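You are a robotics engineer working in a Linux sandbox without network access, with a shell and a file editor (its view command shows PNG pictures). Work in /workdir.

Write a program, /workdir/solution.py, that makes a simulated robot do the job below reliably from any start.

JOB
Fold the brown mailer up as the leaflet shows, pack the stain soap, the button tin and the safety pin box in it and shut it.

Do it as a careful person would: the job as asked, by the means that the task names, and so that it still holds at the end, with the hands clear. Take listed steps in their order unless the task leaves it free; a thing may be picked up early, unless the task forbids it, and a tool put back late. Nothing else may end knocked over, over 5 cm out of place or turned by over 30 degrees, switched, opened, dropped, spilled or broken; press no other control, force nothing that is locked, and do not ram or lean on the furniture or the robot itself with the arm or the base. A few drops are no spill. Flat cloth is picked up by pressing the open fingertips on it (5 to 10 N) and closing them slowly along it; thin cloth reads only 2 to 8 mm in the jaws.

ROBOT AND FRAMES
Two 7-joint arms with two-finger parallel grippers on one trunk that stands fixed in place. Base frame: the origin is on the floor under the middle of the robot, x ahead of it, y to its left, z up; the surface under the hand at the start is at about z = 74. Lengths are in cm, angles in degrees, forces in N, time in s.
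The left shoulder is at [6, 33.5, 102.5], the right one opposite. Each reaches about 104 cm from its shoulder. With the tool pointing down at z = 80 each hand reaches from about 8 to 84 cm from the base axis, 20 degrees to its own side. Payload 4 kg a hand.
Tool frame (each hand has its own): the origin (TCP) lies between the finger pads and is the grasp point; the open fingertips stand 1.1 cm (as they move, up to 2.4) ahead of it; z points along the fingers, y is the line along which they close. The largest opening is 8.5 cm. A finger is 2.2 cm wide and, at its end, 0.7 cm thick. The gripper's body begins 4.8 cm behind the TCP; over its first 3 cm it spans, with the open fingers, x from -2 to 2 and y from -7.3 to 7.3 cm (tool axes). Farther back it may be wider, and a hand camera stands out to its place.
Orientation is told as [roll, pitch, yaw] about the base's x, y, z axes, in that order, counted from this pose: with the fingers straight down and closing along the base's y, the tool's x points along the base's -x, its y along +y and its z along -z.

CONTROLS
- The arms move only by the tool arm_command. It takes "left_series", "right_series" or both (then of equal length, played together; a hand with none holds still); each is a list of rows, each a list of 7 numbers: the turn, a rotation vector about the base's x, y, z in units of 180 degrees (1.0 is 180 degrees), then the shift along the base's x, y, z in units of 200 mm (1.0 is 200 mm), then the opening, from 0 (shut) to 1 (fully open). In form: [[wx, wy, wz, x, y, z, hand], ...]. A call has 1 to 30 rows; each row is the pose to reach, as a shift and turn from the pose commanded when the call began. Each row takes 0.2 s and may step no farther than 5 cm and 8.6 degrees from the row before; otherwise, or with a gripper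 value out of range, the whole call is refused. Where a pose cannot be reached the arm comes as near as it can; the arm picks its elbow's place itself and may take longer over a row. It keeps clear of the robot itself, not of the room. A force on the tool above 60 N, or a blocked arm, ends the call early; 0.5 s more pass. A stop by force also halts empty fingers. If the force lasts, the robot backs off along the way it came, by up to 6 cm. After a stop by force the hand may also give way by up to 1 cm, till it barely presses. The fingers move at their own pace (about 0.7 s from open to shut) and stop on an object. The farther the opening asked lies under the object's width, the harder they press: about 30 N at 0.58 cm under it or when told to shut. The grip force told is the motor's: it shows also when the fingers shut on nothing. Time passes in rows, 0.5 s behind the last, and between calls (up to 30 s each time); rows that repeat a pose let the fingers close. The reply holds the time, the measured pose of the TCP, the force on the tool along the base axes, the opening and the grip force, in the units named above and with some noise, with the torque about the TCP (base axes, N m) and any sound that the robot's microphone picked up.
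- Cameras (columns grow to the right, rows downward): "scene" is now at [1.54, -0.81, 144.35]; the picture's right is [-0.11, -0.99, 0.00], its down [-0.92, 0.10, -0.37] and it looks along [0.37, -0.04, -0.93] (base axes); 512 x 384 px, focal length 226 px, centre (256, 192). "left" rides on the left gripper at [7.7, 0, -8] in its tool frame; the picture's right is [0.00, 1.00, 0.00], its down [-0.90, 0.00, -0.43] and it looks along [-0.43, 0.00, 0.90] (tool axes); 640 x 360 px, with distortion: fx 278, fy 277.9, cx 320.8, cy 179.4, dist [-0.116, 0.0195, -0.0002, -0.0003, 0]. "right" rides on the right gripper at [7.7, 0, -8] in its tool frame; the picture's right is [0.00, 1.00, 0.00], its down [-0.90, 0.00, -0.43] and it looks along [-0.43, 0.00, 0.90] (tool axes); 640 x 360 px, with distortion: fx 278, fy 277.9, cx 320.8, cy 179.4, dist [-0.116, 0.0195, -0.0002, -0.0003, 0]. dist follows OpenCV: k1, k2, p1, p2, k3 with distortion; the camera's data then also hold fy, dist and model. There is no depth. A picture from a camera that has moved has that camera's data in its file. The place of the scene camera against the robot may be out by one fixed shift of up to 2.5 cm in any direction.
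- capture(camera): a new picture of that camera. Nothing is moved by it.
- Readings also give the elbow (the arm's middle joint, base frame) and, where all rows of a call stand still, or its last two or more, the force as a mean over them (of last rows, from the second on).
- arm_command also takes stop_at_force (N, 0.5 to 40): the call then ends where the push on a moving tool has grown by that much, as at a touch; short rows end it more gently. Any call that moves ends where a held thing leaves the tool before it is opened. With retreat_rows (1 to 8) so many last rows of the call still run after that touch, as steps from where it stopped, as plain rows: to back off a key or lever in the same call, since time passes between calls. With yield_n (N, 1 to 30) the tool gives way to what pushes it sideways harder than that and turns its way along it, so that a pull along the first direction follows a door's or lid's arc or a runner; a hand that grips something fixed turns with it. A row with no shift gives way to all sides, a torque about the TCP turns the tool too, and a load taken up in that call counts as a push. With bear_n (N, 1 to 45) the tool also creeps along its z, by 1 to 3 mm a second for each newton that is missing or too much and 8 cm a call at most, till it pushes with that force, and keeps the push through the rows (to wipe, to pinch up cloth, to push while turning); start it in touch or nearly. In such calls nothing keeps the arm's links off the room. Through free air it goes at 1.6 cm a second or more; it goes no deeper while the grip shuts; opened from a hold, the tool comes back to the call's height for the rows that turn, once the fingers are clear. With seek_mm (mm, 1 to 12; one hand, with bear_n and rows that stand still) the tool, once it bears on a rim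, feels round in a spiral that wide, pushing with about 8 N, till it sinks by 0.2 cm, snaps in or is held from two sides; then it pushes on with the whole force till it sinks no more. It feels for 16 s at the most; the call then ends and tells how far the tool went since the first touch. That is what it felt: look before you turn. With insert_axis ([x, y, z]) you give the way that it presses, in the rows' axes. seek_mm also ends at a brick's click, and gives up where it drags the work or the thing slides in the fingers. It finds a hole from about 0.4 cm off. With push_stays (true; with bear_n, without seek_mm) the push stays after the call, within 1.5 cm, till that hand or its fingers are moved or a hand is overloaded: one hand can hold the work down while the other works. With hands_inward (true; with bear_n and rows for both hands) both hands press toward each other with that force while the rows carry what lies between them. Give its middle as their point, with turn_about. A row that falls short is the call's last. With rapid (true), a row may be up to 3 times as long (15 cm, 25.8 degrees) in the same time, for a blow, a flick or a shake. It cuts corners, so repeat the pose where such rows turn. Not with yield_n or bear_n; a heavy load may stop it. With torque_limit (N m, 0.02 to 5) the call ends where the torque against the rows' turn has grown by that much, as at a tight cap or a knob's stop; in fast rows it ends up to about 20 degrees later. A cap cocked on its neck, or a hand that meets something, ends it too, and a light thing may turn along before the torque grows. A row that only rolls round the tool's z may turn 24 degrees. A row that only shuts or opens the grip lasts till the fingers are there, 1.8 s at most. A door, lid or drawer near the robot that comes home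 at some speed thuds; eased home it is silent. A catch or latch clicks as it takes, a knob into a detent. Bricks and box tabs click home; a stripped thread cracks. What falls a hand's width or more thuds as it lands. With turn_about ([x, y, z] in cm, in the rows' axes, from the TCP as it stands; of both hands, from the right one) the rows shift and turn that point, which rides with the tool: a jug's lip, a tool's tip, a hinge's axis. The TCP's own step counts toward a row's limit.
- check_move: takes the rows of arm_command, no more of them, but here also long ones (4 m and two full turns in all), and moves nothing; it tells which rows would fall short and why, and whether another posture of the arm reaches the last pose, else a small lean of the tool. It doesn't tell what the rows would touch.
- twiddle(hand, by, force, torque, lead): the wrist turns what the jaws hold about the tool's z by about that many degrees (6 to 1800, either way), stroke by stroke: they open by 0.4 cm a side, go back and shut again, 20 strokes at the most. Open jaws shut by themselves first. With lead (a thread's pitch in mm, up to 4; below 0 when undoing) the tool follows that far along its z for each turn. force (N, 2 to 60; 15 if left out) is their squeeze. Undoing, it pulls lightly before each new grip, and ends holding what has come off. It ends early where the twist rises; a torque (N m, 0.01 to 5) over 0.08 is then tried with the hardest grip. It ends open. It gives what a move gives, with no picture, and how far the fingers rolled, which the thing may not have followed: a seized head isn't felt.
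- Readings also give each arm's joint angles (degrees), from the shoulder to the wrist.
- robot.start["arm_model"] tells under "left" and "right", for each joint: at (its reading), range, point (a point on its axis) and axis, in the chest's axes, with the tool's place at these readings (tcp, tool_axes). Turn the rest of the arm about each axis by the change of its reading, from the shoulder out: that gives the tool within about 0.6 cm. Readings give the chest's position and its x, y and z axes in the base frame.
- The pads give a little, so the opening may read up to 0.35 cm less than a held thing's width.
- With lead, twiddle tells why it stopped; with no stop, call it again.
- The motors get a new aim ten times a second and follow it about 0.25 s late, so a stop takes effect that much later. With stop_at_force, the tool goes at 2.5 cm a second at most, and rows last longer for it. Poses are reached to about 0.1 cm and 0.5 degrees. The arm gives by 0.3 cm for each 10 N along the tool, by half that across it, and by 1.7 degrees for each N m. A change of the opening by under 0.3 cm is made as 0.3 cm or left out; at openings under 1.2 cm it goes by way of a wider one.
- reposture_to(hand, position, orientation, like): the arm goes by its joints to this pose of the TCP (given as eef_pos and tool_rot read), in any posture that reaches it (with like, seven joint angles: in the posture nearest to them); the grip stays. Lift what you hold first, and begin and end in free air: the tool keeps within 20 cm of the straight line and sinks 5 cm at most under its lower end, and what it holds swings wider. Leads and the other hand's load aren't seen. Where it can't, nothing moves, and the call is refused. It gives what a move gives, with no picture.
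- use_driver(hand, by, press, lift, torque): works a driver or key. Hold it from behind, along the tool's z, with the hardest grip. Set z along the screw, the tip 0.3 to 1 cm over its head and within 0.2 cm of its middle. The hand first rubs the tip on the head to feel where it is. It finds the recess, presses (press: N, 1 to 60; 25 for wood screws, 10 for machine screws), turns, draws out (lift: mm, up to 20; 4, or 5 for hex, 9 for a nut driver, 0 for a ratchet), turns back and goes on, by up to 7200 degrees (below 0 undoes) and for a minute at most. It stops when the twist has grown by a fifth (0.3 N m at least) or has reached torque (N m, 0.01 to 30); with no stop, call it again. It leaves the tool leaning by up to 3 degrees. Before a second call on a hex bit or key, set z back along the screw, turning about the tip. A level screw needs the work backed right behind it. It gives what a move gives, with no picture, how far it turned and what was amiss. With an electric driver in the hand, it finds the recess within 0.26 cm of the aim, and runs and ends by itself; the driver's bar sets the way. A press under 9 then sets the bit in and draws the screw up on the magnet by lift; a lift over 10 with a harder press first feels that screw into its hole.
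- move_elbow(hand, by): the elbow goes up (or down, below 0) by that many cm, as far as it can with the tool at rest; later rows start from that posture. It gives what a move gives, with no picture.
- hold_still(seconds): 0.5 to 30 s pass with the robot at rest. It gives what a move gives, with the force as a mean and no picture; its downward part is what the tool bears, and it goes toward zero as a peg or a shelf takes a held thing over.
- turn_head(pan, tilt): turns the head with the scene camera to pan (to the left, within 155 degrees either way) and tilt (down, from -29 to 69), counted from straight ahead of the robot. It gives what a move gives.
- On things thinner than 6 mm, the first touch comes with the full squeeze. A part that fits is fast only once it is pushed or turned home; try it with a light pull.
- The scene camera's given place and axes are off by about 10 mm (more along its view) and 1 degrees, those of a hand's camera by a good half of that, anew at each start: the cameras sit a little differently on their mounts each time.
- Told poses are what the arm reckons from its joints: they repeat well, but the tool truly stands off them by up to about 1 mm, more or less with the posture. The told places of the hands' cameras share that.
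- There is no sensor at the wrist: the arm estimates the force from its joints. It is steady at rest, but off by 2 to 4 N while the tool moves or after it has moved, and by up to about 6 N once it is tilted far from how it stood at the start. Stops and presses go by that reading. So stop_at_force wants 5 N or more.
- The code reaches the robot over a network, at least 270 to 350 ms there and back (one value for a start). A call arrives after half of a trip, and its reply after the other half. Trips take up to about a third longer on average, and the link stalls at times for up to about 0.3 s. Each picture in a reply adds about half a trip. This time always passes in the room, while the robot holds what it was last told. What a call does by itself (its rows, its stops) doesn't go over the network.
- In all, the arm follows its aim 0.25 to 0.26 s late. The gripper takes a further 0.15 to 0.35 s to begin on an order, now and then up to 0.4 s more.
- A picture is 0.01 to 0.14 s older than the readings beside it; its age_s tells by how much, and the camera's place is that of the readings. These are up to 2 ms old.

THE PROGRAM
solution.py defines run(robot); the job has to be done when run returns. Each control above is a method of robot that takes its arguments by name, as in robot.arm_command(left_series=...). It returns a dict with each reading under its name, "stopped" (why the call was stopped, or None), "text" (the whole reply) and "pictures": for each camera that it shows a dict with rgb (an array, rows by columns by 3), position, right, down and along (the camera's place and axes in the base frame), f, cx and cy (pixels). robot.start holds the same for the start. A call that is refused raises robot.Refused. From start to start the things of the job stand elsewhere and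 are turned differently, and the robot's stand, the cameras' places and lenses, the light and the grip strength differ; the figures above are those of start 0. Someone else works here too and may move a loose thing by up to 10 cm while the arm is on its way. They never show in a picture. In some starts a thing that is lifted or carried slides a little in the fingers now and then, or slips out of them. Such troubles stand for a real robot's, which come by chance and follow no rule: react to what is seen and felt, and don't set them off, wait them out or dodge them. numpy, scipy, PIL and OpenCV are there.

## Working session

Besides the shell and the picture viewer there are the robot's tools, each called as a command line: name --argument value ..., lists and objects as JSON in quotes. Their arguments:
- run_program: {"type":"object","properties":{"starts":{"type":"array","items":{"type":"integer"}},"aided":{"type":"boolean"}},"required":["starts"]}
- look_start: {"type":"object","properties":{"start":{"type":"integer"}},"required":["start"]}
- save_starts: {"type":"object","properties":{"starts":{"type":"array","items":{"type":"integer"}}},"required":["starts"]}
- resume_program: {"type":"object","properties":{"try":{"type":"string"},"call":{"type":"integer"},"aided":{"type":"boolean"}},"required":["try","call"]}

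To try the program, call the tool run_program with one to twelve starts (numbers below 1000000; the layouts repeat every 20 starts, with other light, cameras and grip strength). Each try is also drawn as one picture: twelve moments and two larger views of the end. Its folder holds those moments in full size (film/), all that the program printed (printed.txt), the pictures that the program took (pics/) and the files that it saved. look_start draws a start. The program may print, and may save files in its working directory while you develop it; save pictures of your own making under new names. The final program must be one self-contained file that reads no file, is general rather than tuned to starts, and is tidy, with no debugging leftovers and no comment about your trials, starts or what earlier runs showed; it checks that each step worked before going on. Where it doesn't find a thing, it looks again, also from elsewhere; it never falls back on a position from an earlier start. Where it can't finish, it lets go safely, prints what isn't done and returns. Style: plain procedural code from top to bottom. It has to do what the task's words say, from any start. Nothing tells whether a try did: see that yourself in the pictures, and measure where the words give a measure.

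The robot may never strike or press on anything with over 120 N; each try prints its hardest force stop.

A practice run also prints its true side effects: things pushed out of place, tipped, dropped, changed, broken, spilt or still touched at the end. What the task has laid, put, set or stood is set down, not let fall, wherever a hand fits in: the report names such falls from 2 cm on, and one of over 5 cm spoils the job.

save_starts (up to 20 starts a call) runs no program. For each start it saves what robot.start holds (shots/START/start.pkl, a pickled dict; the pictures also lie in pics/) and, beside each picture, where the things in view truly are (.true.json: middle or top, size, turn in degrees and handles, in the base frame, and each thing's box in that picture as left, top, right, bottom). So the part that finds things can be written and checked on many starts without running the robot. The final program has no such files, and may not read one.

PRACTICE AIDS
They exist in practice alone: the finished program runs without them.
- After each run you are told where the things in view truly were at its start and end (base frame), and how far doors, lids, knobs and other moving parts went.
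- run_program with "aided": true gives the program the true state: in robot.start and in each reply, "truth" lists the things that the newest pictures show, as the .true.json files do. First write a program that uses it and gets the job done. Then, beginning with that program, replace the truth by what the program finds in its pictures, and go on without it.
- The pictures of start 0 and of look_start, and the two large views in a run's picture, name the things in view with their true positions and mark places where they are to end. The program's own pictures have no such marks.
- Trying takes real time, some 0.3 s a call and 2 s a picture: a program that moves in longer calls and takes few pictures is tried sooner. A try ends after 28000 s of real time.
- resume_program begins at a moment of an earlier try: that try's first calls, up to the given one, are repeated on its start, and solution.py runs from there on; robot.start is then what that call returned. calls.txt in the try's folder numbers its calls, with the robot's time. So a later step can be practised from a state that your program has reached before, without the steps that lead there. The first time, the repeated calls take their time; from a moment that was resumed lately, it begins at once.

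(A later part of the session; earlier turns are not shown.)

run_program --starts '[22,33,35,36,57,50,40,44,49,51,52,54]' --aided true

```text
start 22: the program ran to its end; ended at 1246 s after 456 calls; force stops 0; side effects: none; picture: runs/083_start22/film.png
truly, at the start (base frame, cm): brown mailer middle [46.0, 11.9, 74.1], turned -116.0 degrees; stain soap middle [47.5, -25.9, 75.7], turned -120.0 degrees; brown mailer inside top [46.4, 11.7, 74.3], turned -116.0 degrees; button tin middle [40.1, -20.8, 75.7], turned -124.0 degrees; safety pin box middle [54.6, -30.7, 75.7], turned -129.0 degrees; goods board middle [47.5, -25.9, 74.4], turned -124.0 degrees; brown mailer front wall middle [38.2, 15.8, 74.1], turned to 0.0 degrees (shut 90.0, open 0.0); brown mailer back wall middle [53.9, 8.0, 74.1], turned to -0.0 degrees (shut 90.0, open 0.0); brown mailer right outer wall middle [40.5, 0.7, 74.1], turned to -0.0 degrees (shut 90.0, open 0.0); brown mailer right front ear middle [33.2, 5.4, 74.1], turned to -0.0 degrees (shut 90.0, open 0.0); brown mailer left outer wall middle [51.6, 23.1, 74.1], turned to -0.0 degrees (shut 90.0, open 0.0); brown mailer right back ear middle [48.7, -2.2, 74.1], turned to 0.0 degrees (shut 90.0, open 0.0); brown mailer left front ear middle [43.3, 26.1, 74.1], turned to -0.0 degrees (shut 90.0, open 0.0); brown mailer right wall top middle [38.9, -2.4, 74.1], turned to 0.0 degrees (shut 90.0, open 0.0); brown mailer left back ear middle [58.9, 18.4, 74.1], turned to 0.0 degrees (shut 90.0, open 0.0); brown mailer left wall top middle [53.1, 26.2, 74.1], turned to 0.0 degrees (shut 90.0, open 0.0)
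truly, at the end (base frame, cm): brown mailer right wall top middle [42.9, 0.9, 80.5], turned to 84.7 degrees (shut 90.0, open 0.0); brown mailer left wall top middle [42.6, 18.9, 80.5], turned to 88.5 degrees (shut 90.0, open 0.0); brown mailer right outer wall middle [42.9, 0.6, 77.3], turned to 89.6 degrees (shut 90.0, open 0.0); brown mailer left outer wall middle [42.6, 19.3, 77.3], turned to 89.6 degrees (shut 90.0, open 0.0); brown mailer right lid wing middle [43.0, 1.7, 77.9], turned to 89.0 degrees (shut 90.0, open 0.0); brown mailer left lid wing middle [42.7, 18.1, 77.9], turned to 89.0 degrees (shut 90.0, open 0.0); brown mailer right inner wall middle [42.9, 1.3, 77.4], turned to 94.6 degrees (shut 90.0, open 0.0); brown mailer left inner wall middle [42.6, 18.5, 77.4], turned to 90.9 degrees (shut 90.0, open 0.0); goods board middle [47.5, -25.9, 74.4], turned -124.0 degrees; brown mailer lid middle [42.8, 9.9, 80.3], turned to 90.7 degrees (shut 90.0, open 0.0); brown mailer back wall middle [48.3, 10.0, 77.3], turned to 91.1 degrees (shut 90.0, open 0.0); brown mailer tuck flap middle [37.4, 9.8, 77.3], turned to 88.9 degrees (shut 90.0, open 0.0); brown mailer front wall middle [37.1, 9.8, 77.3], turned to 89.3 degrees (shut 90.0, open 0.0); mailer leaflet middle [67.5, 49.0, 88.3], turned -90.0 degrees; orange t-shirt middle [42.1, 62.6, 77.7], its own corners (two of the hem, then the upper outer ends) [[42.5, 54.7, 74.6], [41.7, 61.9, 74.6], [51.9, 67.5, 74.6], [34.4, 57.1, 74.6]], the middle of its top edge [44.4, 71.0, 75.0], 20% lying open; dryer basket middle [43.0, 62.3, 78.5], turned 0.0 degrees
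truly, parts that move: brown mailer front wall turns from 90 (shut) to 0 (open) degrees: 0 at the start, 0 to 136 on the way, 89.3 at the end; brown mailer back wall turns from 90 (shut) to 0 (open) degrees: -0 at the start, -0 to 136.1 on the way, 91.1 at the end; brown mailer right outer wall turns from 90 (shut) to 0 (open) degrees: -0 at the start, -0.1 to 90.4 on the way, 89.6 at the end; brown mailer right front ear turns from 90 (shut) to 0 (open) degrees: -0 at the start, -2.9 to 145.6 on the way, 89.5 at the end; brown mailer left outer wall turns from 90 (shut) to 0 (open) degrees: -0 at the start, -0.1 to 90.4 on the way, 89.6 at the end; brown mailer right back ear turns from 90 (shut) to 0 (open) degrees: 0 at the start, -3.1 to 146.5 on the way, 89.5 at the end; brown mailer left front ear turns from 90 (shut) to 0 (open) degrees: -0 at the start, -2.9 to 147.8 on the way, 89.5 at the end; brown mailer right wall top turns from 90 (shut) to 0 (open) degrees: 0 at the start, 0 to 98.7 on the way, 84.7 at the end
end @456 t=1244

start 33: the program ran to its end; ended at 1355 s after 494 calls; force stops 0; side effects: none; picture: runs/083_start33/film.png
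truly, at the start (base frame, cm): brown mailer middle [43.2, 19.6, 74.1], turned -83.0 degrees; stain soap middle [55.8, -14.7, 75.7], turned 86.0 degrees; brown mailer inside top [43.6, 19.6, 74.3], turned -83.0 degrees; button tin middle [64.7, -16.0, 75.7], turned 82.0 degrees; safety pin box middle [47.3, -13.4, 75.7], turned 77.0 degrees; brown mailer back wall middle [52.0, 20.6, 74.1], turned to -0.0 degrees (shut 90.0, open 0.0); brown mailer lid middle [60.6, 21.7, 74.1], turned to -0.0 degrees (shut 90.0, open 0.0); brown mailer right back ear middle [53.2, 9.2, 74.1], turned to 0.0 degrees (shut 90.0, open 0.0); brown mailer left back ear middle [50.4, 32.0, 74.1], turned to 0.0 degrees (shut 90.0, open 0.0); brown mailer right outer wall middle [44.8, 7.1, 74.1], turned to -0.0 degrees (shut 90.0, open 0.0); brown mailer right lid wing middle [61.9, 11.3, 74.1], turned to 0.0 degrees (shut 90.0, open 0.0); brown mailer left lid wing middle [59.3, 32.1, 74.1], turned to 0.0 degrees (shut 90.0, open 0.0); brown mailer left outer wall middle [41.7, 32.0, 74.1], turned to -0.0 degrees (shut 90.0, open 0.0); brown mailer front wall middle [34.5, 18.5, 74.1], turned to 0.0 degrees (shut 90.0, open 0.0); brown mailer right wall top middle [45.2, 3.7, 74.1], turned to 0.0 degrees (shut 90.0, open 0.0); brown mailer tuck flap middle [68.8, 22.7, 74.1], turned to -0.0 degrees (shut 90.0, open 0.0)
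truly, at the end (base frame, cm): brown mailer left wall top middle [42.9, 18.8, 80.4], turned to 90.4 degrees (shut 90.0, open 0.0); brown mailer right wall top middle [42.6, 0.7, 80.5], turned to 85.9 degrees (shut 90.0, open 0.0); brown mailer left outer wall middle [42.9, 19.1, 77.3], turned to 89.6 degrees (shut 90.0, open 0.0); brown mailer left lid wing middle [42.9, 17.9, 78.1], turned to 90.6 degrees (shut 90.0, open 0.0); brown mailer right outer wall middle [42.6, 0.4, 77.3], turned to 89.6 degrees (shut 90.0, open 0.0); brown mailer left inner wall middle [42.9, 18.4, 77.3], turned to 88.9 degrees (shut 90.0, open 0.0); brown mailer right lid wing middle [42.7, 1.5, 78.1], turned to 89.0 degrees (shut 90.0, open 0.0); brown mailer right inner wall middle [42.6, 1.1, 77.4], turned to 93.4 degrees (shut 90.0, open 0.0); goods board middle [55.7, -14.8, 74.4], turned 82.0 degrees; brown mailer lid middle [42.8, 9.7, 80.4], turned to 89.3 degrees (shut 90.0, open 0.0); brown mailer tuck flap middle [37.4, 9.8, 77.6], turned to 90.3 degrees (shut 90.0, open 0.0); brown mailer back wall middle [48.4, 9.7, 77.3], turned to 91.1 degrees (shut 90.0, open 0.0); brown mailer front wall middle [37.1, 9.8, 77.3], turned to 89.2 degrees (shut 90.0, open 0.0); mailer leaflet middle [67.5, 59.0, 88.3], turned -90.0 degrees
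truly, parts that move: brown mailer back wall turns from 90 (shut) to 0 (open) degrees: -0 at the start, -0 to 134.9 on the way, 91.1 at the end; brown mailer lid turns from 90 (shut) to 0 (open) degrees: -0 at the start, -36.7 to 89.4 on the way, 89.3 at the end; brown mailer right back ear turns from 90 (shut) to 0 (open) degrees: 0 at the start, -1.2 to 144 on the way, 89.5 at the end; brown mailer left back ear turns from 90 (shut) to 0 (open) degrees: 0 at the start, -1.2 to 146.8 on the way, 89.5 at the end; brown mailer right outer wall turns from 90 (shut) to 0 (open) degrees: -0 at the start, -0.1 to 90.4 on the way, 89.6 at the end; brown mailer right lid wing turns from 90 (shut) to 0 (open) degrees: 0 at the start, -28.8 to 144.7 on the way, 89 at the end; brown mailer left lid wing turns from 90 (shut) to 0 (open) degrees: 0 at the start, -0.1 to 154 on the way, 90.6 at the end; brown mailer left outer wall turns from 90 (shut) to 0 (open) degrees: -0 at the start, -0.1 to 90.4 on the way, 89.6 at the end
packing the stain soap: stopped in row 27 (right hand): the held thing left the tool; the commanded pose is now the measured one
packing the safety pin box: stopped in row 30 (right hand): the held thing left the tool; the commanded pose is now the measured one
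end @494 t=1354

start 35: the program ran to its end; ended at 1230 s after 438 calls; force stops 0; side effects: none; picture: runs/083_start35/film.png
truly, at the start (base frame, cm): brown mailer middle [37.6, 12.8, 74.1], turned -92.0 degrees; stain soap middle [50.4, -28.5, 75.7], turned -97.0 degrees; brown mailer inside top [38.0, 12.8, 74.3], turned -92.0 degrees; button tin middle [41.5, -26.8, 75.7], turned -101.0 degrees; safety pin box middle [58.7, -30.2, 75.7], turned -106.0 degrees; brown mailer lid middle [55.1, 12.4, 74.1], turned to -0.0 degrees (shut 90.0, open 0.0); brown mailer back wall middle [46.4, 12.6, 74.1], turned to -0.0 degrees (shut 90.0, open 0.0); brown mailer right lid wing middle [54.8, 1.8, 74.1], turned to 0.0 degrees (shut 90.0, open 0.0); brown mailer tuck flap middle [63.3, 12.1, 74.1], turned to -0.0 degrees (shut 90.0, open 0.0); brown mailer right back ear middle [46.0, 1.1, 74.1], turned to 0.0 degrees (shut 90.0, open 0.0); brown mailer left lid wing middle [55.4, 22.9, 74.1], turned to 0.0 degrees (shut 90.0, open 0.0); brown mailer left back ear middle [46.6, 24.1, 74.1], turned to 0.0 degrees (shut 90.0, open 0.0); brown mailer right outer wall middle [37.3, 0.3, 74.1], turned to -0.0 degrees (shut 90.0, open 0.0); brown mailer right wall top middle [37.2, -3.2, 74.1], turned to 0.0 degrees (shut 90.0, open 0.0); goods board middle [50.4, -28.5, 74.4], turned -101.0 degrees; brown mailer left outer wall middle [38.0, 25.3, 74.1], turned to -0.0 degrees (shut 90.0, open 0.0)
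truly, at the end (base frame, cm): brown mailer left wall top middle [42.7, 19.4, 80.5], turned to 88.7 degrees (shut 90.0, open 0.0); brown mailer right wall top middle [43.3, 1.3, 80.5], turned to 87.8 degrees (shut 90.0, open 0.0); brown mailer left outer wall middle [42.7, 19.7, 77.3], turned to 89.6 degrees (shut 90.0, open 0.0); brown mailer left lid wing middle [42.8, 18.6, 77.9], turned to 89.4 degrees (shut 90.0, open 0.0); brown mailer right outer wall middle [43.3, 1.0, 77.3], turned to 89.6 degrees (shut 90.0, open 0.0); brown mailer left inner wall middle [42.7, 19.0, 77.4], turned to 90.6 degrees (shut 90.0, open 0.0); brown mailer right lid wing middle [43.3, 2.1, 77.9], turned to 89.0 degrees (shut 90.0, open 0.0); brown mailer right inner wall middle [43.3, 1.7, 77.4], turned to 91.5 degrees (shut 90.0, open 0.0); brown mailer lid middle [43.0, 10.3, 80.3], turned to 90.7 degrees (shut 90.0, open 0.0); goods board middle [50.4, -28.5, 74.4], turned -101.0 degrees; brown mailer tuck flap middle [37.6, 10.2, 77.3], turned to 88.9 degrees (shut 90.0, open 0.0); brown mailer back wall middle [48.6, 10.5, 77.3], turned to 91.2 degrees (shut 90.0, open 0.0); brown mailer front wall middle [37.3, 10.2, 77.3], turned to 89.2 degrees (shut 90.0, open 0.0); mailer leaflet middle [67.5, 49.0, 88.3], turned -90.0 degrees; orange t-shirt middle [42.1, 62.6, 77.7], its own corners (two of the hem, then the upper outer ends) [[42.5, 54.7, 74.6], [41.7, 61.9, 74.6], [51.9, 67.5, 74.6], [34.4, 57.1, 74.6]], the middle of its top edge [44.4, 71.0, 75.0], 20% lying open; dryer basket middle [43.0, 62.3, 78.5], turned 0.0 degrees
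truly, parts that move: brown mailer lid turns from 90 (shut) to 0 (open) degrees: -0 at the start, -35.5 to 90.8 on the way, 90.7 at the end; brown mailer back wall turns from 90 (shut) to 0 (open) degrees: -0 at the start, -0 to 134.3 on the way, 91.2 at the end; brown mailer right lid wing turns from 90 (shut) to 0 (open) degrees: 0 at the start, -29.8 to 146.8 on the way, 89 at the end; brown mailer tuck flap turns from 90 (shut) to 0 (open) degrees: -0 at the start, -0 to 141.6 on the way, 88.9 at the end; brown mailer right back ear turns from 90 (shut) to 0 (open) degrees: 0 at the start, -0.3 to 145.8 on the way, 89.5 at the end; brown mailer left lid wing turns from 90 (shut) to 0 (open) degrees: 0 at the start, 0 to 151.1 on the way, 89.4 at the end; brown mailer left back ear turns from 90 (shut) to 0 (open) degrees: 0 at the start, -0.3 to 145.2 on the way, 89.5 at the end; brown mailer right outer wall turns from 90 (shut) to 0 (open) degrees: -0 at the start, -0.1 to 90.4 on the way, 89.6 at the end
end @438 t=1228

start 36: the program ran to its end; ended at 1286 s after 459 calls; force stops 0; side effects: none; picture: runs/083_start36/film.png
truly, at the start (base frame, cm): brown mailer middle [38.3, 17.8, 74.1], turned -60.0 degrees; stain soap middle [49.7, -17.3, 75.7], turned 83.0 degrees; brown mailer inside top [38.6, 18.0, 74.3], turned -60.0 degrees; button tin middle [58.6, -19.0, 75.7], turned 79.0 degrees; safety pin box middle [41.4, -15.7, 75.7], turned 74.0 degrees; brown mailer back wall middle [45.9, 22.3, 74.1], turned to -0.0 degrees (shut 90.0, open 0.0); brown mailer lid middle [53.4, 26.6, 74.1], turned to -0.0 degrees (shut 90.0, open 0.0); brown mailer right lid wing middle [58.7, 17.5, 74.1], turned to 0.0 degrees (shut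 90.0, open 0.0); brown mailer right back ear middle [51.5, 12.2, 74.1], turned to 0.0 degrees (shut 90.0, open 0.0); brown mailer left lid wing middle [48.1, 35.7, 74.1], turned to 0.0 degrees (shut 90.0, open 0.0); brown mailer left back ear middle [40.0, 32.1, 74.1], turned to 0.0 degrees (shut 90.0, open 0.0); goods board middle [49.7, -17.3, 74.4], turned 79.0 degrees; brown mailer tuck flap middle [60.5, 30.7, 74.1], turned to -0.0 degrees (shut 90.0, open 0.0); brown mailer right outer wall middle [44.6, 7.0, 74.1], turned to -0.0 degrees (shut 90.0, open 0.0); brown mailer left outer wall middle [32.0, 28.7, 74.1], turned to -0.0 degrees (shut 90.0, open 0.0); brown mailer right wall top middle [46.3, 4.0, 74.1], turned to 0.0 degrees (shut 90.0, open 0.0)
truly, at the end (base frame, cm): brown mailer left wall top middle [42.7, 18.6, 80.5], turned to 89.0 degrees (shut 90.0, open 0.0); brown mailer right wall top middle [43.1, 0.6, 80.5], turned to 86.5 degrees (shut 90.0, open 0.0); brown mailer left outer wall middle [42.7, 18.9, 77.3], turned to 89.6 degrees (shut 90.0, open 0.0); brown mailer left lid wing middle [42.8, 17.8, 78.0], turned to 89.5 degrees (shut 90.0, open 0.0); brown mailer left inner wall middle [42.7, 18.2, 77.4], turned to 90.4 degrees (shut 90.0, open 0.0); brown mailer right outer wall middle [43.1, 0.2, 77.3], turned to 89.6 degrees (shut 90.0, open 0.0); goods board middle [49.7, -17.3, 74.4], turned 79.0 degrees; brown mailer right lid wing middle [43.1, 1.4, 78.0], turned to 89.0 degrees (shut 90.0, open 0.0); brown mailer right inner wall middle [43.0, 1.0, 77.4], turned to 92.8 degrees (shut 90.0, open 0.0); brown mailer lid middle [42.9, 9.6, 80.3], turned to 90.6 degrees (shut 90.0, open 0.0); brown mailer front wall middle [37.2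, 9.5, 77.3], turned to 89.3 degrees (shut 90.0, open 0.0); brown mailer back wall middle [48.5, 9.7, 77.3], turned to 91.1 degrees (shut 90.0, open 0.0); mailer leaflet middle [67.5, 59.0, 88.3], turned -90.0 degrees
truly, parts that move: brown mailer back wall turns from 90 (shut) to 0 (open) degrees: -0 at the start, -0 to 135.4 on the way, 91.1 at the end; brown mailer lid turns from 90 (shut) to 0 (open) degrees: -0 at the start, -36.6 to 90.6 on the way, 90.6 at the end; brown mailer right lid wing turns from 90 (shut) to 0 (open) degrees: 0 at the start, -30.5 to 145.1 on the way, 89 at the end; brown mailer right back ear turns from 90 (shut) to 0 (open) degrees: 0 at the start, -1.9 to 145.7 on the way, 89.5 at the end; brown mailer left lid wing turns from 90 (shut) to 0 (open) degrees: 0 at the start, 0 to 151.3 on the way, 89.5 at the end; brown mailer left back ear turns from 90 (shut) to 0 (open) degrees: 0 at the start, -1.9 to 143.8 on the way, 89.5 at the end; brown mailer tuck flap turns from 90 (shut) to 0 (open) degrees: -0 at the start, -0 to 141.4 on the way, 89.1 at the end; brown mailer right outer wall turns from 90 (shut) to 0 (open) degrees: -0 at the start, -0.1 to 90.4 on the way, 89.6 at the end
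end @459 t=1284

start 57: the program ran to its end; ended at 1313 s after 469 calls; force stops 0; side effects: none; picture: runs/083_start57/film.png
truly, at the start (base frame, cm): brown mailer middle [37.0, 14.8, 74.1], turned -112.0 degrees; stain soap middle [48.6, -22.1, 75.7], turned -103.0 degrees; brown mailer inside top [37.3, 14.6, 74.3], turned -112.0 degrees; button tin middle [40.0, -19.4, 75.7], turned -107.0 degrees; safety pin box middle [56.7, -24.6, 75.7], turned -112.0 degrees; goods board middle [48.6, -22.1, 74.4], turned -107.0 degrees; brown mailer back wall middle [45.2, 11.5, 74.1], turned to -0.0 degrees (shut 90.0, open 0.0); brown mailer left back ear middle [49.2, 22.3, 74.1], turned to 0.0 degrees (shut 90.0, open 0.0); brown mailer lid middle [53.2, 8.4, 74.1], turned to -0.0 degrees (shut 90.0, open 0.0); brown mailer right back ear middle [40.8, 0.9, 74.1], turned to 0.0 degrees (shut 90.0, open 0.0); brown mailer left outer wall middle [41.6, 26.4, 74.1], turned to -0.0 degrees (shut 90.0, open 0.0); brown mailer left lid wing middle [57.1, 18.1, 74.1], turned to 0.0 degrees (shut 90.0, open 0.0); brown mailer right outer wall middle [32.4, 3.1, 74.1], turned to -0.0 degrees (shut 90.0, open 0.0); brown mailer front wall middle [28.8, 18.0, 74.1], turned to 0.0 degrees (shut 90.0, open 0.0); brown mailer right lid wing middle [49.4, -1.4, 74.1], turned to 0.0 degrees (shut 90.0, open 0.0); brown mailer left wall top middle [42.8, 29.6, 74.1], turned to 0.0 degrees (shut 90.0, open 0.0)
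truly, at the end (base frame, cm): brown mailer left wall top middle [39.4, 18.8, 80.5], turned to 88.8 degrees (shut 90.0, open 0.0); brown mailer right wall top middle [39.1, 0.7, 80.5], turned to 86.1 degrees (shut 90.0, open 0.0); brown mailer left outer wall middle [39.5, 19.1, 77.3], turned to 89.6 degrees (shut 90.0, open 0.0); brown mailer left lid wing middle [39.5, 18.0, 78.0], turned to 89.0 degrees (shut 90.0, open 0.0); brown mailer right outer wall middle [39.1, 0.4, 77.3], turned to 89.6 degrees (shut 90.0, open 0.0); brown mailer left inner wall middle [39.4, 18.4, 77.4], turned to 90.6 degrees (shut 90.0, open 0.0); brown mailer right lid wing middle [39.1, 1.5, 78.0], turned to 89.0 degrees (shut 90.0, open 0.0); brown mailer right inner wall middle [39.1, 1.1, 77.4], turned to 93.2 degrees (shut 90.0, open 0.0); goods board middle [48.6, -22.1, 74.4], turned -107.0 degrees; brown mailer lid middle [39.3, 9.7, 80.4], turned to 89.6 degrees (shut 90.0, open 0.0); brown mailer tuck flap middle [33.9, 9.9, 77.5], turned to 90.0 degrees (shut 90.0, open 0.0); brown mailer back wall middle [44.9, 9.6, 77.3], turned to 91.2 degrees (shut 90.0, open 0.0); brown mailer front wall middle [33.6, 9.9, 77.3], turned to 89.2 degrees (shut 90.0, open 0.0); mailer leaflet middle [62.5, 54.0, 88.3], turned -90.0 degrees; orange t-shirt middle [37.1, 67.6, 77.7], its own corners (two of the hem, then the upper outer ends) [[37.5, 59.7, 74.6], [36.7, 66.9, 74.6], [46.9, 72.5, 74.6], [29.4, 62.1, 74.6]], the middle of its top edge [39.4, 76.0, 75.0], 20% lying open; dryer basket middle [38.0, 67.3, 78.5], turned 0.0 degrees
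truly, parts that move: brown mailer back wall turns from 90 (shut) to 0 (open) degrees: -0 at the start, -0 to 135.7 on the way, 91.2 at the end; brown mailer left back ear turns from 90 (shut) to 0 (open) degrees: 0 at the start, -2.5 to 145.8 on the way, 89.5 at the end; brown mailer lid turns from 90 (shut) to 0 (open) degrees: -0 at the start, -37.3 to 89.6 on the way, 89.6 at the end; brown mailer right back ear turns from 90 (shut) to 0 (open) degrees: 0 at the start, -2.5 to 144.9 on the way, 89.5 at the end; brown mailer left outer wall turns from 90 (shut) to 0 (open) degrees: -0 at the start, -0.1 to 90.3 on the way, 89.6 at the end; brown mailer left lid wing turns from 90 (shut) to 0 (open) degrees: 0 at the start, 0 to 149.6 on the way, 89 at the end; brown mailer right outer wall turns from 90 (shut) to 0 (open) degrees: -0 at the start, -0.1 to 90.4 on the way, 89.6 at the end; brown mailer front wall turns from 90 (shut) to 0 (open) degrees: 0 at the start, 0 to 136.3 on the way, 89.2 at the end
packing the safety pin box: stopped in row 5 (right hand): the held thing left the tool; the commanded pose is now the measured one
end @469 t=1312

start 50: the program ran to its end; ended at 1249 s after 446 calls; force stops 0; side effects: none; picture: runs/083_start50/film.png
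truly, at the start (base frame, cm): brown mailer middle [43.7, 26.6, 74.1], turned -122.0 degrees; stain soap middle [48.4, -17.4, 75.7], turned 22.0 degrees; brown mailer inside top [44.0, 26.4, 74.3], turned -122.0 degrees; button tin middle [51.1, -25.9, 75.7], turned 18.0 degrees; safety pin box middle [45.8, -9.3, 75.7], turned 13.0 degrees; goods board middle [48.4, -17.4, 74.4], turned 18.0 degrees; brown mailer back wall middle [51.2, 22.0, 74.1], turned to -0.0 degrees (shut 90.0, open 0.0); brown mailer left outer wall middle [50.2, 37.3, 74.1], turned to -0.0 degrees (shut 90.0, open 0.0); brown mailer left back ear middle [57.1, 31.8, 74.1], turned to 0.0 degrees (shut 90.0, open 0.0); brown mailer front wall middle [36.2, 31.2, 74.1], turned to 0.0 degrees (shut 90.0, open 0.0); brown mailer left wall top middle [52.1, 40.2, 74.1], turned to 0.0 degrees (shut 90.0, open 0.0); brown mailer left front ear middle [42.3, 41.0, 74.1], turned to -0.0 degrees (shut 90.0, open 0.0); brown mailer right outer wall middle [37.1, 16.0, 74.1], turned to -0.0 degrees (shut 90.0, open 0.0); brown mailer right back ear middle [45.0, 12.3, 74.1], turned to 0.0 degrees (shut 90.0, open 0.0); brown mailer lid middle [58.5, 17.4, 74.1], turned to -0.0 degrees (shut 90.0, open 0.0); brown mailer left inner wall middle [53.9, 43.1, 74.1], turned to 0.0 degrees (shut 90.0, open 0.0)
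truly, at the end (base frame, cm): brown mailer left wall top middle [42.6, 20.7, 80.5], turned to 88.5 degrees (shut 90.0, open 0.0); brown mailer right wall top middle [42.5, 2.6, 80.5], turned to 85.3 degrees (shut 90.0, open 0.0); brown mailer left outer wall middle [42.6, 21.0, 77.3], turned to 89.6 degrees (shut 90.0, open 0.0); brown mailer right outer wall middle [42.5, 2.3, 77.3], turned to 89.6 degrees (shut 90.0, open 0.0); brown mailer left lid wing middle [42.7, 19.9, 78.0], turned to 90.2 degrees (shut 90.0, open 0.0); brown mailer right lid wing middle [42.6, 3.4, 78.0], turned to 89.0 degrees (shut 90.0, open 0.0); brown mailer right inner wall middle [42.5, 3.0, 77.4], turned to 94.1 degrees (shut 90.0, open 0.0); brown mailer left inner wall middle [42.6, 20.3, 77.4], turned to 90.8 degrees (shut 90.0, open 0.0); goods board middle [48.4, -17.4, 74.4], turned 18.0 degrees; brown mailer lid middle [42.6, 11.7, 80.3], turned to 90.1 degrees (shut 90.0, open 0.0); brown mailer tuck flap middle [37.2, 11.7, 77.4], turned to 89.5 degrees (shut 90.0, open 0.0); brown mailer back wall middle [48.2, 11.6, 77.3], turned to 91.0 degrees (shut 90.0, open 0.0); brown mailer front wall middle [36.9, 11.7, 77.3], turned to 89.3 degrees (shut 90.0, open 0.0); mailer leaflet middle [67.5, 59.0, 88.3], turned -90.0 degrees; orange t-shirt middle [42.1, 72.6, 77.7], its own corners (two of the hem, then the upper outer ends) [[42.6, 64.7, 74.6], [41.7, 71.9, 74.6], [51.9, 77.5, 74.6], [34.4, 67.1, 74.6]], the middle of its top edge [44.4, 81.0, 75.0], 20% lying open; dryer basket middle [43.0, 72.3, 78.5], turned 0.0 degrees
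truly, parts that move: brown mailer back wall turns from 90 (shut) to 0 (open) degrees: -0 at the start, -0 to 137 on the way, 91 at the end; brown mailer left outer wall turns from 90 (shut) to 0 (open) degrees: -0 at the start, -0.1 to 90.4 on the way, 89.6 at the end; brown mailer left back ear turns from 90 (shut) to 0 (open) degrees: 0 at the start, -4.5 to 145.4 on the way, 89.5 at the end; brown mailer front wall turns from 90 (shut) to 0 (open) degrees: 0 at the start, 0 to 135.7 on the way, 89.3 at the end; brown mailer left wall top turns from 90 (shut) to 0 (open) degrees: 0 at the start, 0 to 99 on the way, 88.5 at the end; brown mailer left front ear turns from 90 (shut) to 0 (open) degrees: -0 at the start, -2.3 to 147.1 on the way, 89.5 at the end; brown mailer right outer wall turns from 90 (shut) to 0 (open) degrees: -0 at the start, -0.1 to 90.4 on the way, 89.6 at the end; brown mailer right back ear turns from 90 (shut) to 0 (open) degrees: 0 at the start, -4.5 to 146.2 on the way, 89.5 at the end
end @446 t=1248

start 40: the program ran to its end; ended at 1319 s after 474 calls; force stops 0; side effects: none; picture: runs/083_start40/film.png
truly, at the start (base frame, cm): brown mailer middle [33.7, 11.9, 74.1], turned -116.0 degrees; stain soap middle [37.2, -19.4, 75.7], turned -80.0 degrees; brown mailer inside top [34.1, 11.7, 74.3], turned -116.0 degrees; button tin middle [28.2, -20.4, 75.7], turned -84.0 degrees; safety pin box middle [45.6, -18.4, 75.7], turned -89.0 degrees; brown mailer left lid wing middle [54.0, 13.7, 74.1], turned to 0.0 degrees (shut 90.0, open 0.0); brown mailer left back ear middle [46.5, 18.5, 74.1], turned to 0.0 degrees (shut 90.0, open 0.0); brown mailer lid middle [49.4, 4.3, 74.1], turned to -0.0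 degrees (shut 90.0, open 0.0); brown mailer back wall middle [41.7, 8.0, 74.1], turned to -0.0 degrees (shut 90.0, open 0.0); brown mailer tuck flap middle [56.9, 0.7, 74.1], turned to -0.0 degrees (shut 90.0, open 0.0); brown mailer left outer wall middle [39.2, 23.1, 74.1], turned to -0.0 degrees (shut 90.0, open 0.0); brown mailer left wall top middle [40.7, 26.3, 74.1], turned to 0.0 degrees (shut 90.0, open 0.0); brown mailer left inner wall middle [42.2, 29.4, 74.1], turned to 0.0 degrees (shut 90.0, open 0.0); brown mailer right lid wing middle [44.9, -5.2, 74.1], turned to 0.0 degrees (shut 90.0, open 0.0); goods board middle [37.2, -19.4, 74.4], turned -84.0 degrees; brown mailer right back ear middle [36.5, -2.2, 74.1], turned to 0.0 degrees (shut 90.0, open 0.0)
truly, at the end (base frame, cm): brown mailer right wall top middle [39.3, 0.7, 80.5], turned to 86.0 degrees (shut 90.0, open 0.0); brown mailer left wall top middle [39.5, 18.7, 80.5], turned to 89.2 degrees (shut 90.0, open 0.0); brown mailer right outer wall middle [39.3, 0.4, 77.3], turned to 89.6 degrees (shut 90.0, open 0.0); brown mailer left outer wall middle [39.5, 19.1, 77.3], turned to 89.6 degrees (shut 90.0, open 0.0); brown mailer right lid wing middle [39.3, 1.5, 78.0], turned to 89.0 degrees (shut 90.0, open 0.0); brown mailer left lid wing middle [39.5, 17.9, 78.0], turned to 89.0 degrees (shut 90.0, open 0.0); goods board middle [37.2, -19.4, 74.4], turned -84.0 degrees; brown mailer right inner wall middle [39.3, 1.1, 77.4], turned to 93.3 degrees (shut 90.0, open 0.0); brown mailer left inner wall middle [39.5, 18.3, 77.4], turned to 90.1 degrees (shut 90.0, open 0.0); brown mailer lid middle [39.4, 9.7, 80.3], turned to 90.3 degrees (shut 90.0, open 0.0); brown mailer back wall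 middle [45.0, 9.6, 77.3], turned to 91.2 degrees (shut 90.0, open 0.0); brown mailer front wall middle [33.7, 9.8, 77.3], turned to 89.2 degrees (shut 90.0, open 0.0); mailer leaflet middle [62.3, 53.5, 88.3], turned -90.0 degrees; orange t-shirt middle [37.1, 67.6, 77.7], its own corners (two of the hem, then the upper outer ends) [[37.5, 59.7, 74.6], [36.7, 66.9, 74.6], [46.9, 72.5, 74.6], [29.4, 62.1, 74.6]], the middle of its top edge [39.4, 76.0, 75.0], 20% lying open; dryer basket middle [38.0, 67.3, 78.5], turned 0.0 degrees
truly, parts that move: brown mailer left lid wing turns from 90 (shut) to 0 (open) degrees: 0 at the start, 0 to 150.3 on the way, 89 at the end; brown mailer left back ear turns from 90 (shut) to 0 (open) degrees: 0 at the start, -3.1 to 145.7 on the way, 89.5 at the end; brown mailer lid turns from 90 (shut) to 0 (open) degrees: -0 at the start, -37.4 to 90.3 on the way, 90.3 at the end; brown mailer back wall turns from 90 (shut) to 0 (open) degrees: -0 at the start, -0 to 136.1 on the way, 91.2 at the end; brown mailer tuck flap turns from 90 (shut) to 0 (open) degrees: -0 at the start, -0 to 142.1 on the way, 89.3 at the end; brown mailer left outer wall turns from 90 (shut) to 0 (open) degrees: -0 at the start, -0.1 to 90.4 on the way, 89.6 at the end; brown mailer left wall top turns from 90 (shut) to 0 (open) degrees: 0 at the start, 0 to 99.4 on the way, 89.2 at the end; brown mailer left inner wall turns from 90 (shut) to 0 (open) degrees: 0 at the start, 0 to 109.9 on the way, 90.1 at the end
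end @474 t=1318

start 44: the program ran to its end; ended at 838 s after 289 calls; force stops 0; side effects: none; picture: runs/083_start44/film.png
truly, at the start (base frame, cm): brown mailer middle [40.2, 17.8, 74.1], turned -91.0 degrees; stain soap middle [49.2, -19.0, 75.7], turned -93.0 degrees; brown mailer inside top [40.6, 17.8, 74.3], turned -91.0 degrees; button tin middle [40.3, -17.9, 75.7], turned -97.0 degrees; safety pin box middle [57.6, -19.9, 75.7], turned -102.0 degrees; goods board middle [49.2, -19.0, 74.4], turned -97.0 degrees; brown mailer left back ear middle [49.2, 29.1, 74.1], turned to 0.0 degrees (shut 90.0, open 0.0); brown mailer back wall middle [49.0, 17.6, 74.1], turned to -0.0 degrees (shut 90.0, open 0.0); brown mailer left outer wall middle [40.5, 30.3, 74.1], turned to -0.0 degrees (shut 90.0, open 0.0); brown mailer left lid wing middle [57.9, 27.9, 74.1], turned to 0.0 degrees (shut 90.0, open 0.0); brown mailer left wall top middle [40.6, 33.8, 74.1], turned to 0.0 degrees (shut 90.0, open 0.0); brown mailer lid middle [57.6, 17.4, 74.1], turned to -0.0 degrees (shut 90.0, open 0.0); brown mailer left inner wall middle [40.7, 37.2, 74.1], turned to 0.0 degrees (shut 90.0, open 0.0); brown mailer left front ear middle [31.8, 29.5, 74.1], turned to -0.0 degrees (shut 90.0, open 0.0); brown mailer front wall middle [31.4, 18.0, 74.1], turned to 0.0 degrees (shut 90.0, open 0.0); brown mailer right back ear middle [48.6, 6.1, 74.1], turned to 0.0 degrees (shut 90.0, open 0.0)
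truly, at the end (base frame, cm): brown mailer middle [43.9, 9.4, 79.0], turned -164.0 degrees; brown mailer inside top [44.0, 9.1, 78.7], turned -164.0 degrees; button tin middle [40.3, -17.9, 75.7], turned -97.0 degrees; safety pin box middle [57.6, -19.9, 75.7], turned -102.0 degrees; brown mailer right inner wall middle [35.4, 1.0, 82.3], turned to 72.1 degrees (shut 90.0, open 0.0); brown mailer right front ear middle [35.5, 5.9, 83.9], turned to 86.7 degrees (shut 90.0, open 0.0); brown mailer right wall top middle [32.3, 1.4, 81.6], turned to 36.8 degrees (shut 90.0, open 0.0); brown mailer front wall middle [43.8, 9.8, 85.9], turned to 80.1 degrees (shut 90.0, open 0.0); brown mailer right outer wall middle [33.6, 4.3, 80.2], turned to 50.2 degrees (shut 90.0, open 0.0); brown mailer right lid wing middle [37.7, -7.3, 76.2], turned to 0.8 degrees (shut 90.0, open 0.0); brown mailer lid middle [47.9, -4.4, 76.1], turned to -13.2 degrees (shut 90.0, open 0.0); brown mailer tuck flap middle [50.1, -12.3, 76.6], turned to 0.9 degrees (shut 90.0, open 0.0); brown mailer back wall middle [45.5, 3.8, 75.0], turned to 76.4 degrees (shut 90.0, open 0.0); brown mailer left front ear middle [53.4, 11.0, 83.9], turned to 78.3 degrees (shut 90.0, open 0.0); brown mailer left back ear middle [54.5, 7.2, 77.3], turned to 78.2 degrees (shut 90.0, open 0.0); brown mailer left lid wing middle [58.0, -1.5, 76.2], turned to 1.3 degrees (shut 90.0, open 0.0)
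truly, parts that move: brown mailer left back ear turns from 90 (shut) to 0 (open) degrees: 0 at the start, -3.3 to 147.2 on the way, 78.2 at the end; brown mailer back wall turns from 90 (shut) to 0 (open) degrees: -0 at the start, -0 to 136.3 on the way, 76.4 at the end; brown mailer left outer wall turns from 90 (shut) to 0 (open) degrees: -0 at the start, -0.1 to 38.3 on the way, 37.1 at the end; brown mailer left lid wing turns from 90 (shut) to 0 (open) degrees: 0 at the start, 0 to 1.3 on the way, 1.3 at the end; brown mailer left wall top turns from 90 (shut) to 0 (open) degrees: 0 at the start, 0 to 39.7 on the way, 35.9 at the end; brown mailer lid turns from 90 (shut) to 0 (open) degrees: -0 at the start, -37.3 to 45.2 on the way, -13.2 at the end; brown mailer left inner wall turns from 90 (shut) to 0 (open) degrees: 0 at the start, 0 to 14.6 on the way, 1.2 at the end; brown mailer left front ear turns from 90 (shut) to 0 (open) degrees: -0 at the start, -3.4 to 146.8 on the way, 78.3 at the end
rolling the right wall: the mailer is not to be seen
Not done, from rolling the right wall on: the mailer is not to be seen
end @289 t=837

start 49: the program ran to its end; ended at 1231 s after 445 calls; force stops 0; side effects: none; picture: runs/083_start49/film.png
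truly, at the start (base frame, cm): brown mailer middle [39.8, 9.0, 74.1], turned -106.0 degrees; stain soap middle [47.1, -29.6, 75.7], turned -117.0 degrees; brown mailer inside top [40.2, 8.9, 74.3], turned -106.0 degrees; button tin middle [39.4, -25.0, 75.7], turned -121.0 degrees; safety pin box middle [54.4, -33.9, 75.7], turned -126.0 degrees; goods board middle [47.1, -29.6, 74.4], turned -121.0 degrees; brown mailer right outer wall middle [36.3, -3.0, 74.1], turned to -0.0 degrees (shut 90.0, open 0.0); brown mailer right front ear middle [28.3, 0.3, 74.1], turned to -0.0 degrees (shut 90.0, open 0.0); brown mailer right wall top middle [35.4, -6.4, 74.1], turned to 0.0 degrees (shut 90.0, open 0.0); brown mailer front wall middle [31.4, 11.4, 74.1], turned to 0.0 degrees (shut 90.0, open 0.0); brown mailer right back ear middle [44.9, -4.5, 74.1], turned to 0.0 degrees (shut 90.0, open 0.0); brown mailer back wall middle [48.3, 6.5, 74.1], turned to -0.0 degrees (shut 90.0, open 0.0); brown mailer right inner wall middle [34.4, -9.7, 74.1], turned to 0.0 degrees (shut 90.0, open 0.0); brown mailer right lid wing middle [53.7, -6.0, 74.1], turned to 0.0 degrees (shut 90.0, open 0.0); brown mailer left outer wall middle [43.2, 21.0, 74.1], turned to -0.0 degrees (shut 90.0, open 0.0); brown mailer lid middle [56.6, 4.2, 74.1], turned to -0.0 degrees (shut 90.0, open 0.0)
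truly, at the end (base frame, cm): brown mailer right wall top middle [43.2, -0.3, 80.5], turned to 85.8 degrees (shut 90.0, open 0.0); brown mailer left wall top middle [43.1, 17.8, 80.5], turned to 88.7 degrees (shut 90.0, open 0.0); brown mailer right outer wall middle [43.2, -0.6, 77.3], turned to 89.6 degrees (shut 90.0, open 0.0); brown mailer left outer wall middle [43.1, 18.1, 77.3], turned to 89.6 degrees (shut 90.0, open 0.0); brown mailer right lid wing middle [43.3, 0.5, 77.9], turned to 89.0 degrees (shut 90.0, open 0.0); brown mailer left lid wing middle [43.2, 17.0, 78.0], turned to 89.0 degrees (shut 90.0, open 0.0); brown mailer right inner wall middle [43.2, 0.1, 77.4], turned to 93.5 degrees (shut 90.0, open 0.0); brown mailer left inner wall middle [43.1, 17.4, 77.4], turned to 90.6 degrees (shut 90.0, open 0.0); brown mailer lid middle [43.2, 8.7, 80.3], turned to 90.8 degrees (shut 90.0, open 0.0); goods board middle [47.1, -29.6, 74.4], turned -121.0 degrees; brown mailer back wall middle [48.7, 8.8, 77.3], turned to 91.0 degrees (shut 90.0, open 0.0); brown mailer tuck flap middle [37.8, 8.7, 77.3], turned to 88.9 degrees (shut 90.0, open 0.0); brown mailer front wall middle [37.5, 8.7, 77.3], turned to 89.3 degrees (shut 90.0, open 0.0); mailer leaflet middle [67.5, 44.0, 88.3], turned -90.0 degrees; orange t-shirt middle [42.1, 57.6, 77.7], its own corners (two of the hem, then the upper outer ends) [[42.5, 49.7, 74.6], [41.7, 56.9, 74.6], [51.9, 62.5, 74.6], [34.4, 52.1, 74.6]], the middle of its top edge [44.4, 66.0, 75.0], 20% lying open; dryer basket middle [43.0, 57.3, 78.5], turned 0.0 degrees
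truly, parts that move: brown mailer right outer wall turns from 90 (shut) to 0 (open) degrees: -0 at the start, -0.1 to 90.4 on the way, 89.6 at the end; brown mailer right front ear turns from 90 (shut) to 0 (open) degrees: -0 at the start, -3.5 to 147.2 on the way, 89.5 at the end; brown mailer right wall top turns from 90 (shut) to 0 (open) degrees: 0 at the start, 0 to 98.6 on the way, 85.8 at the end; brown mailer front wall turns from 90 (shut) to 0 (open) degrees: 0 at the start, 0 to 136.4 on the way, 89.3 at the end; brown mailer right back ear turns from 90 (shut) to 0 (open) degrees: 0 at the start, -1.3 to 144.6 on the way, 89.5 at the end; brown mailer back wall turns from 90 (shut) to 0 (open) degrees: -0 at the start, -0 to 135 on the way, 91 at the end; brown mailer right inner wall turns from 90 (shut) to 0 (open) degrees: 0 at the start, 0 to 109.1 on the way, 93.5 at the end; brown mailer right lid wing turns from 90 (shut) to 0 (open) degrees: 0 at the start, -30.4 to 147.9 on the way, 89 at the end
end @445 t=1230

start 51: the program ran to its end; ended at 1548 s after 555 calls; force stops 0; side effects: none; picture: runs/083_start51/film.png
truly, at the start (base frame, cm): brown mailer middle [46.3, 18.6, 74.1], turned -64.0 degrees; stain soap middle [52.4, -13.7, 75.7], turned -68.0 degrees; brown mailer inside top [46.7, 18.7, 74.3], turned -64.0 degrees; button tin middle [43.8, -16.4, 75.7], turned -72.0 degrees; safety pin box middle [60.4, -11.0, 75.7], turned -77.0 degrees; goods board middle [52.4, -13.7, 74.4], turned -72.0 degrees; brown mailer left back ear middle [49.0, 32.7, 74.1], turned to 0.0 degrees (shut 90.0, open 0.0); brown mailer left outer wall middle [40.8, 29.8, 74.1], turned to -0.0 degrees (shut 90.0, open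 0.0); brown mailer back wall middle [54.2, 22.5, 74.1], turned to -0.0 degrees (shut 90.0, open 0.0); brown mailer left wall top middle [39.2, 32.9, 74.1], turned to 0.0 degrees (shut 90.0, open 0.0); brown mailer left inner wall middle [37.7, 36.0, 74.1], turned to 0.0 degrees (shut 90.0, open 0.0); brown mailer left lid wing middle [57.3, 35.7, 74.1], turned to 0.0 degrees (shut 90.0, open 0.0); brown mailer left front ear middle [33.4, 25.0, 74.1], turned to -0.0 degrees (shut 90.0, open 0.0); brown mailer lid middle [62.0, 26.3, 74.1], turned to -0.0 degrees (shut 90.0, open 0.0); brown mailer front wall middle [38.4, 14.7, 74.1], turned to 0.0 degrees (shut 90.0, open 0.0); brown mailer right back ear middle [59.2, 12.1, 74.1], turned to 0.0 degrees (shut 90.0, open 0.0)
truly, at the end (base frame, cm): brown mailer left wall top middle [42.5, 19.1, 80.5], turned to 88.4 degrees (shut 90.0, open 0.0); brown mailer right wall top middle [42.4, 1.0, 80.5], turned to 86.9 degrees (shut 90.0, open 0.0); brown mailer left outer wall middle [42.5, 19.4, 77.3], turned to 89.6 degrees (shut 90.0, open 0.0); brown mailer right outer wall middle [42.4, 0.7, 77.3], turned to 89.6 degrees (shut 90.0, open 0.0); brown mailer left lid wing middle [42.6, 18.2, 78.0], turned to 92.1 degrees (shut 90.0, open 0.0); brown mailer right lid wing middle [42.4, 1.8, 78.0], turned to 89.0 degrees (shut 90.0, open 0.0); brown mailer left inner wall middle [42.5, 18.7, 77.4], turned to 91.0 degrees (shut 90.0, open 0.0); brown mailer right inner wall middle [42.4, 1.4, 77.4], turned to 92.4 degrees (shut 90.0, open 0.0); goods board middle [52.4, -13.7, 74.4], turned -72.0 degrees; brown mailer lid middle [42.5, 10.1, 80.3], turned to 90.1 degrees (shut 90.0, open 0.0); brown mailer tuck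 flap middle [37.1, 10.1, 77.4], turned to 89.5 degrees (shut 90.0, open 0.0); brown mailer back wall middle [48.0, 10.0, 77.3], turned to 91.2 degrees (shut 90.0, open 0.0); brown mailer front wall middle [36.8, 10.1, 77.3], turned to 89.2 degrees (shut 90.0, open 0.0); mailer leaflet middle [67.5, 59.0, 88.3], turned -90.0 degrees; orange t-shirt middle [42.1, 72.6, 77.7], its own corners (two of the hem, then the upper outer ends) [[42.6, 64.7, 74.6], [41.7, 71.9, 74.6], [51.9, 77.5, 74.6], [34.4, 67.1, 74.6]], the middle of its top edge [44.4, 81.0, 75.0], 20% lying open; dryer basket middle [43.0, 72.3, 78.5], turned 0.0 degrees
truly, parts that move: brown mailer left back ear turns from 90 (shut) to 0 (open) degrees: 0 at the start, -4.1 to 146.7 on the way, 89.5 at the end; brown mailer left outer wall turns from 90 (shut) to 0 (open) degrees: -0 at the start, -0.1 to 90.4 on the way, 89.6 at the end; brown mailer back wall turns from 90 (shut) to 0 (open) degrees: -0 at the start, -0 to 136.8 on the way, 91.2 at the end; brown mailer left wall top turns from 90 (shut) to 0 (open) degrees: 0 at the start, 0 to 99.3 on the way, 88.4 at the end; brown mailer left inner wall turns from 90 (shut) to 0 (open) degrees: 0 at the start, -0.1 to 109 on the way, 91 at the end; brown mailer left lid wing turns from 90 (shut) to 0 (open) degrees: 0 at the start, 0 to 155.2 on the way, 92.1 at the end; brown mailer left front ear turns from 90 (shut) to 0 (open) degrees: -0 at the start, -2.5 to 147.6 on the way, 89.5 at the end; brown mailer lid turns from 90 (shut) to 0 (open) degrees: -0 at the start, -38.2 to 90.2 on the way, 90.1 at the end
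lifting the lid: the tuck is not in the fingers
lifting the lid: the tuck is not in the fingers
lifting the lid: the tuck is not in the fingers
end @555 t=1547

start 52: the program ran to its end; ended at 1386 s after 497 calls; force stops 0; side effects: none; picture: runs/083_start52/film.png
truly, at the start (base frame, cm): brown mailer middle [34.3, 19.8, 74.1], turned -83.0 degrees; stain soap middle [47.8, -19.1, 75.7], turned 65.0 degrees; brown mailer inside top [34.7, 19.8, 74.3], turned -83.0 degrees; button tin middle [55.7, -23.4, 75.7], turned 61.0 degrees; safety pin box middle [40.4, -15.1, 75.7], turned 56.0 degrees; brown mailer lid middle [51.6, 21.9, 74.1], turned to -0.0 degrees (shut 90.0, open 0.0); brown mailer back wall middle [43.0, 20.9, 74.1], turned to -0.0 degrees (shut 90.0, open 0.0); brown mailer left lid wing middle [50.3, 32.4, 74.1], turned to 0.0 degrees (shut 90.0, open 0.0); brown mailer left back ear middle [41.5, 32.3, 74.1], turned to 0.0 degrees (shut 90.0, open 0.0); brown mailer tuck flap middle [59.8, 22.9, 74.1], turned to -0.0 degrees (shut 90.0, open 0.0); goods board middle [47.8, -19.1, 74.4], turned 61.0 degrees; brown mailer right lid wing middle [52.9, 11.5, 74.1], turned to 0.0 degrees (shut 90.0, open 0.0); brown mailer right back ear middle [44.3, 9.4, 74.1], turned to 0.0 degrees (shut 90.0, open 0.0); brown mailer left outer wall middle [32.8, 32.2, 74.1], turned to -0.0 degrees (shut 90.0, open 0.0); brown mailer left wall top middle [32.3, 35.7, 74.1], turned to 0.0 degrees (shut 90.0, open 0.0); brown mailer left inner wall middle [31.9, 39.1, 74.1], turned to 0.0 degrees (shut 90.0, open 0.0)
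truly, at the end (base frame, cm): brown mailer left wall top middle [43.1, 19.0, 80.5], turned to 89.0 degrees (shut 90.0, open 0.0); brown mailer right wall top middle [43.1, 1.0, 80.5], turned to 85.9 degrees (shut 90.0, open 0.0); brown mailer left outer wall middle [43.1, 19.4, 77.3], turned to 89.6 degrees (shut 90.0, open 0.0); brown mailer right outer wall middle [43.1, 0.6, 77.3], turned to 89.6 degrees (shut 90.0, open 0.0); brown mailer left lid wing middle [43.2, 18.2, 77.9], turned to 90.5 degrees (shut 90.0, open 0.0); brown mailer right lid wing middle [43.2, 1.8, 77.9], turned to 89.1 degrees (shut 90.0, open 0.0); brown mailer left inner wall middle [43.1, 18.6, 77.4], turned to 90.3 degrees (shut 90.0, open 0.0); brown mailer right inner wall middle [43.1, 1.4, 77.4], turned to 93.4 degrees (shut 90.0, open 0.0); goods board middle [47.8, -19.1, 74.4], turned 61.0 degrees; brown mailer lid middle [43.1, 10.0, 80.2], turned to 91.1 degrees (shut 90.0, open 0.0); brown mailer back wall middle [48.7, 10.0, 77.3], turned to 91.2 degrees (shut 90.0, open 0.0); brown mailer front wall middle [37.4, 10.0, 77.3], turned to 89.2 degrees (shut 90.0, open 0.0); mailer leaflet middle [67.5, 54.0, 88.3], turned -90.0 degrees; orange t-shirt middle [42.1, 67.6, 77.7], its own corners (two of the hem, then the upper outer ends) [[42.5, 59.7, 74.6], [41.7, 66.9, 74.6], [51.9, 72.5, 74.6], [34.4, 62.1, 74.6]], the middle of its top edge [44.4, 76.0, 75.0], 20% lying open; dryer basket middle [43.0, 67.3, 78.5], turned 0.0 degrees
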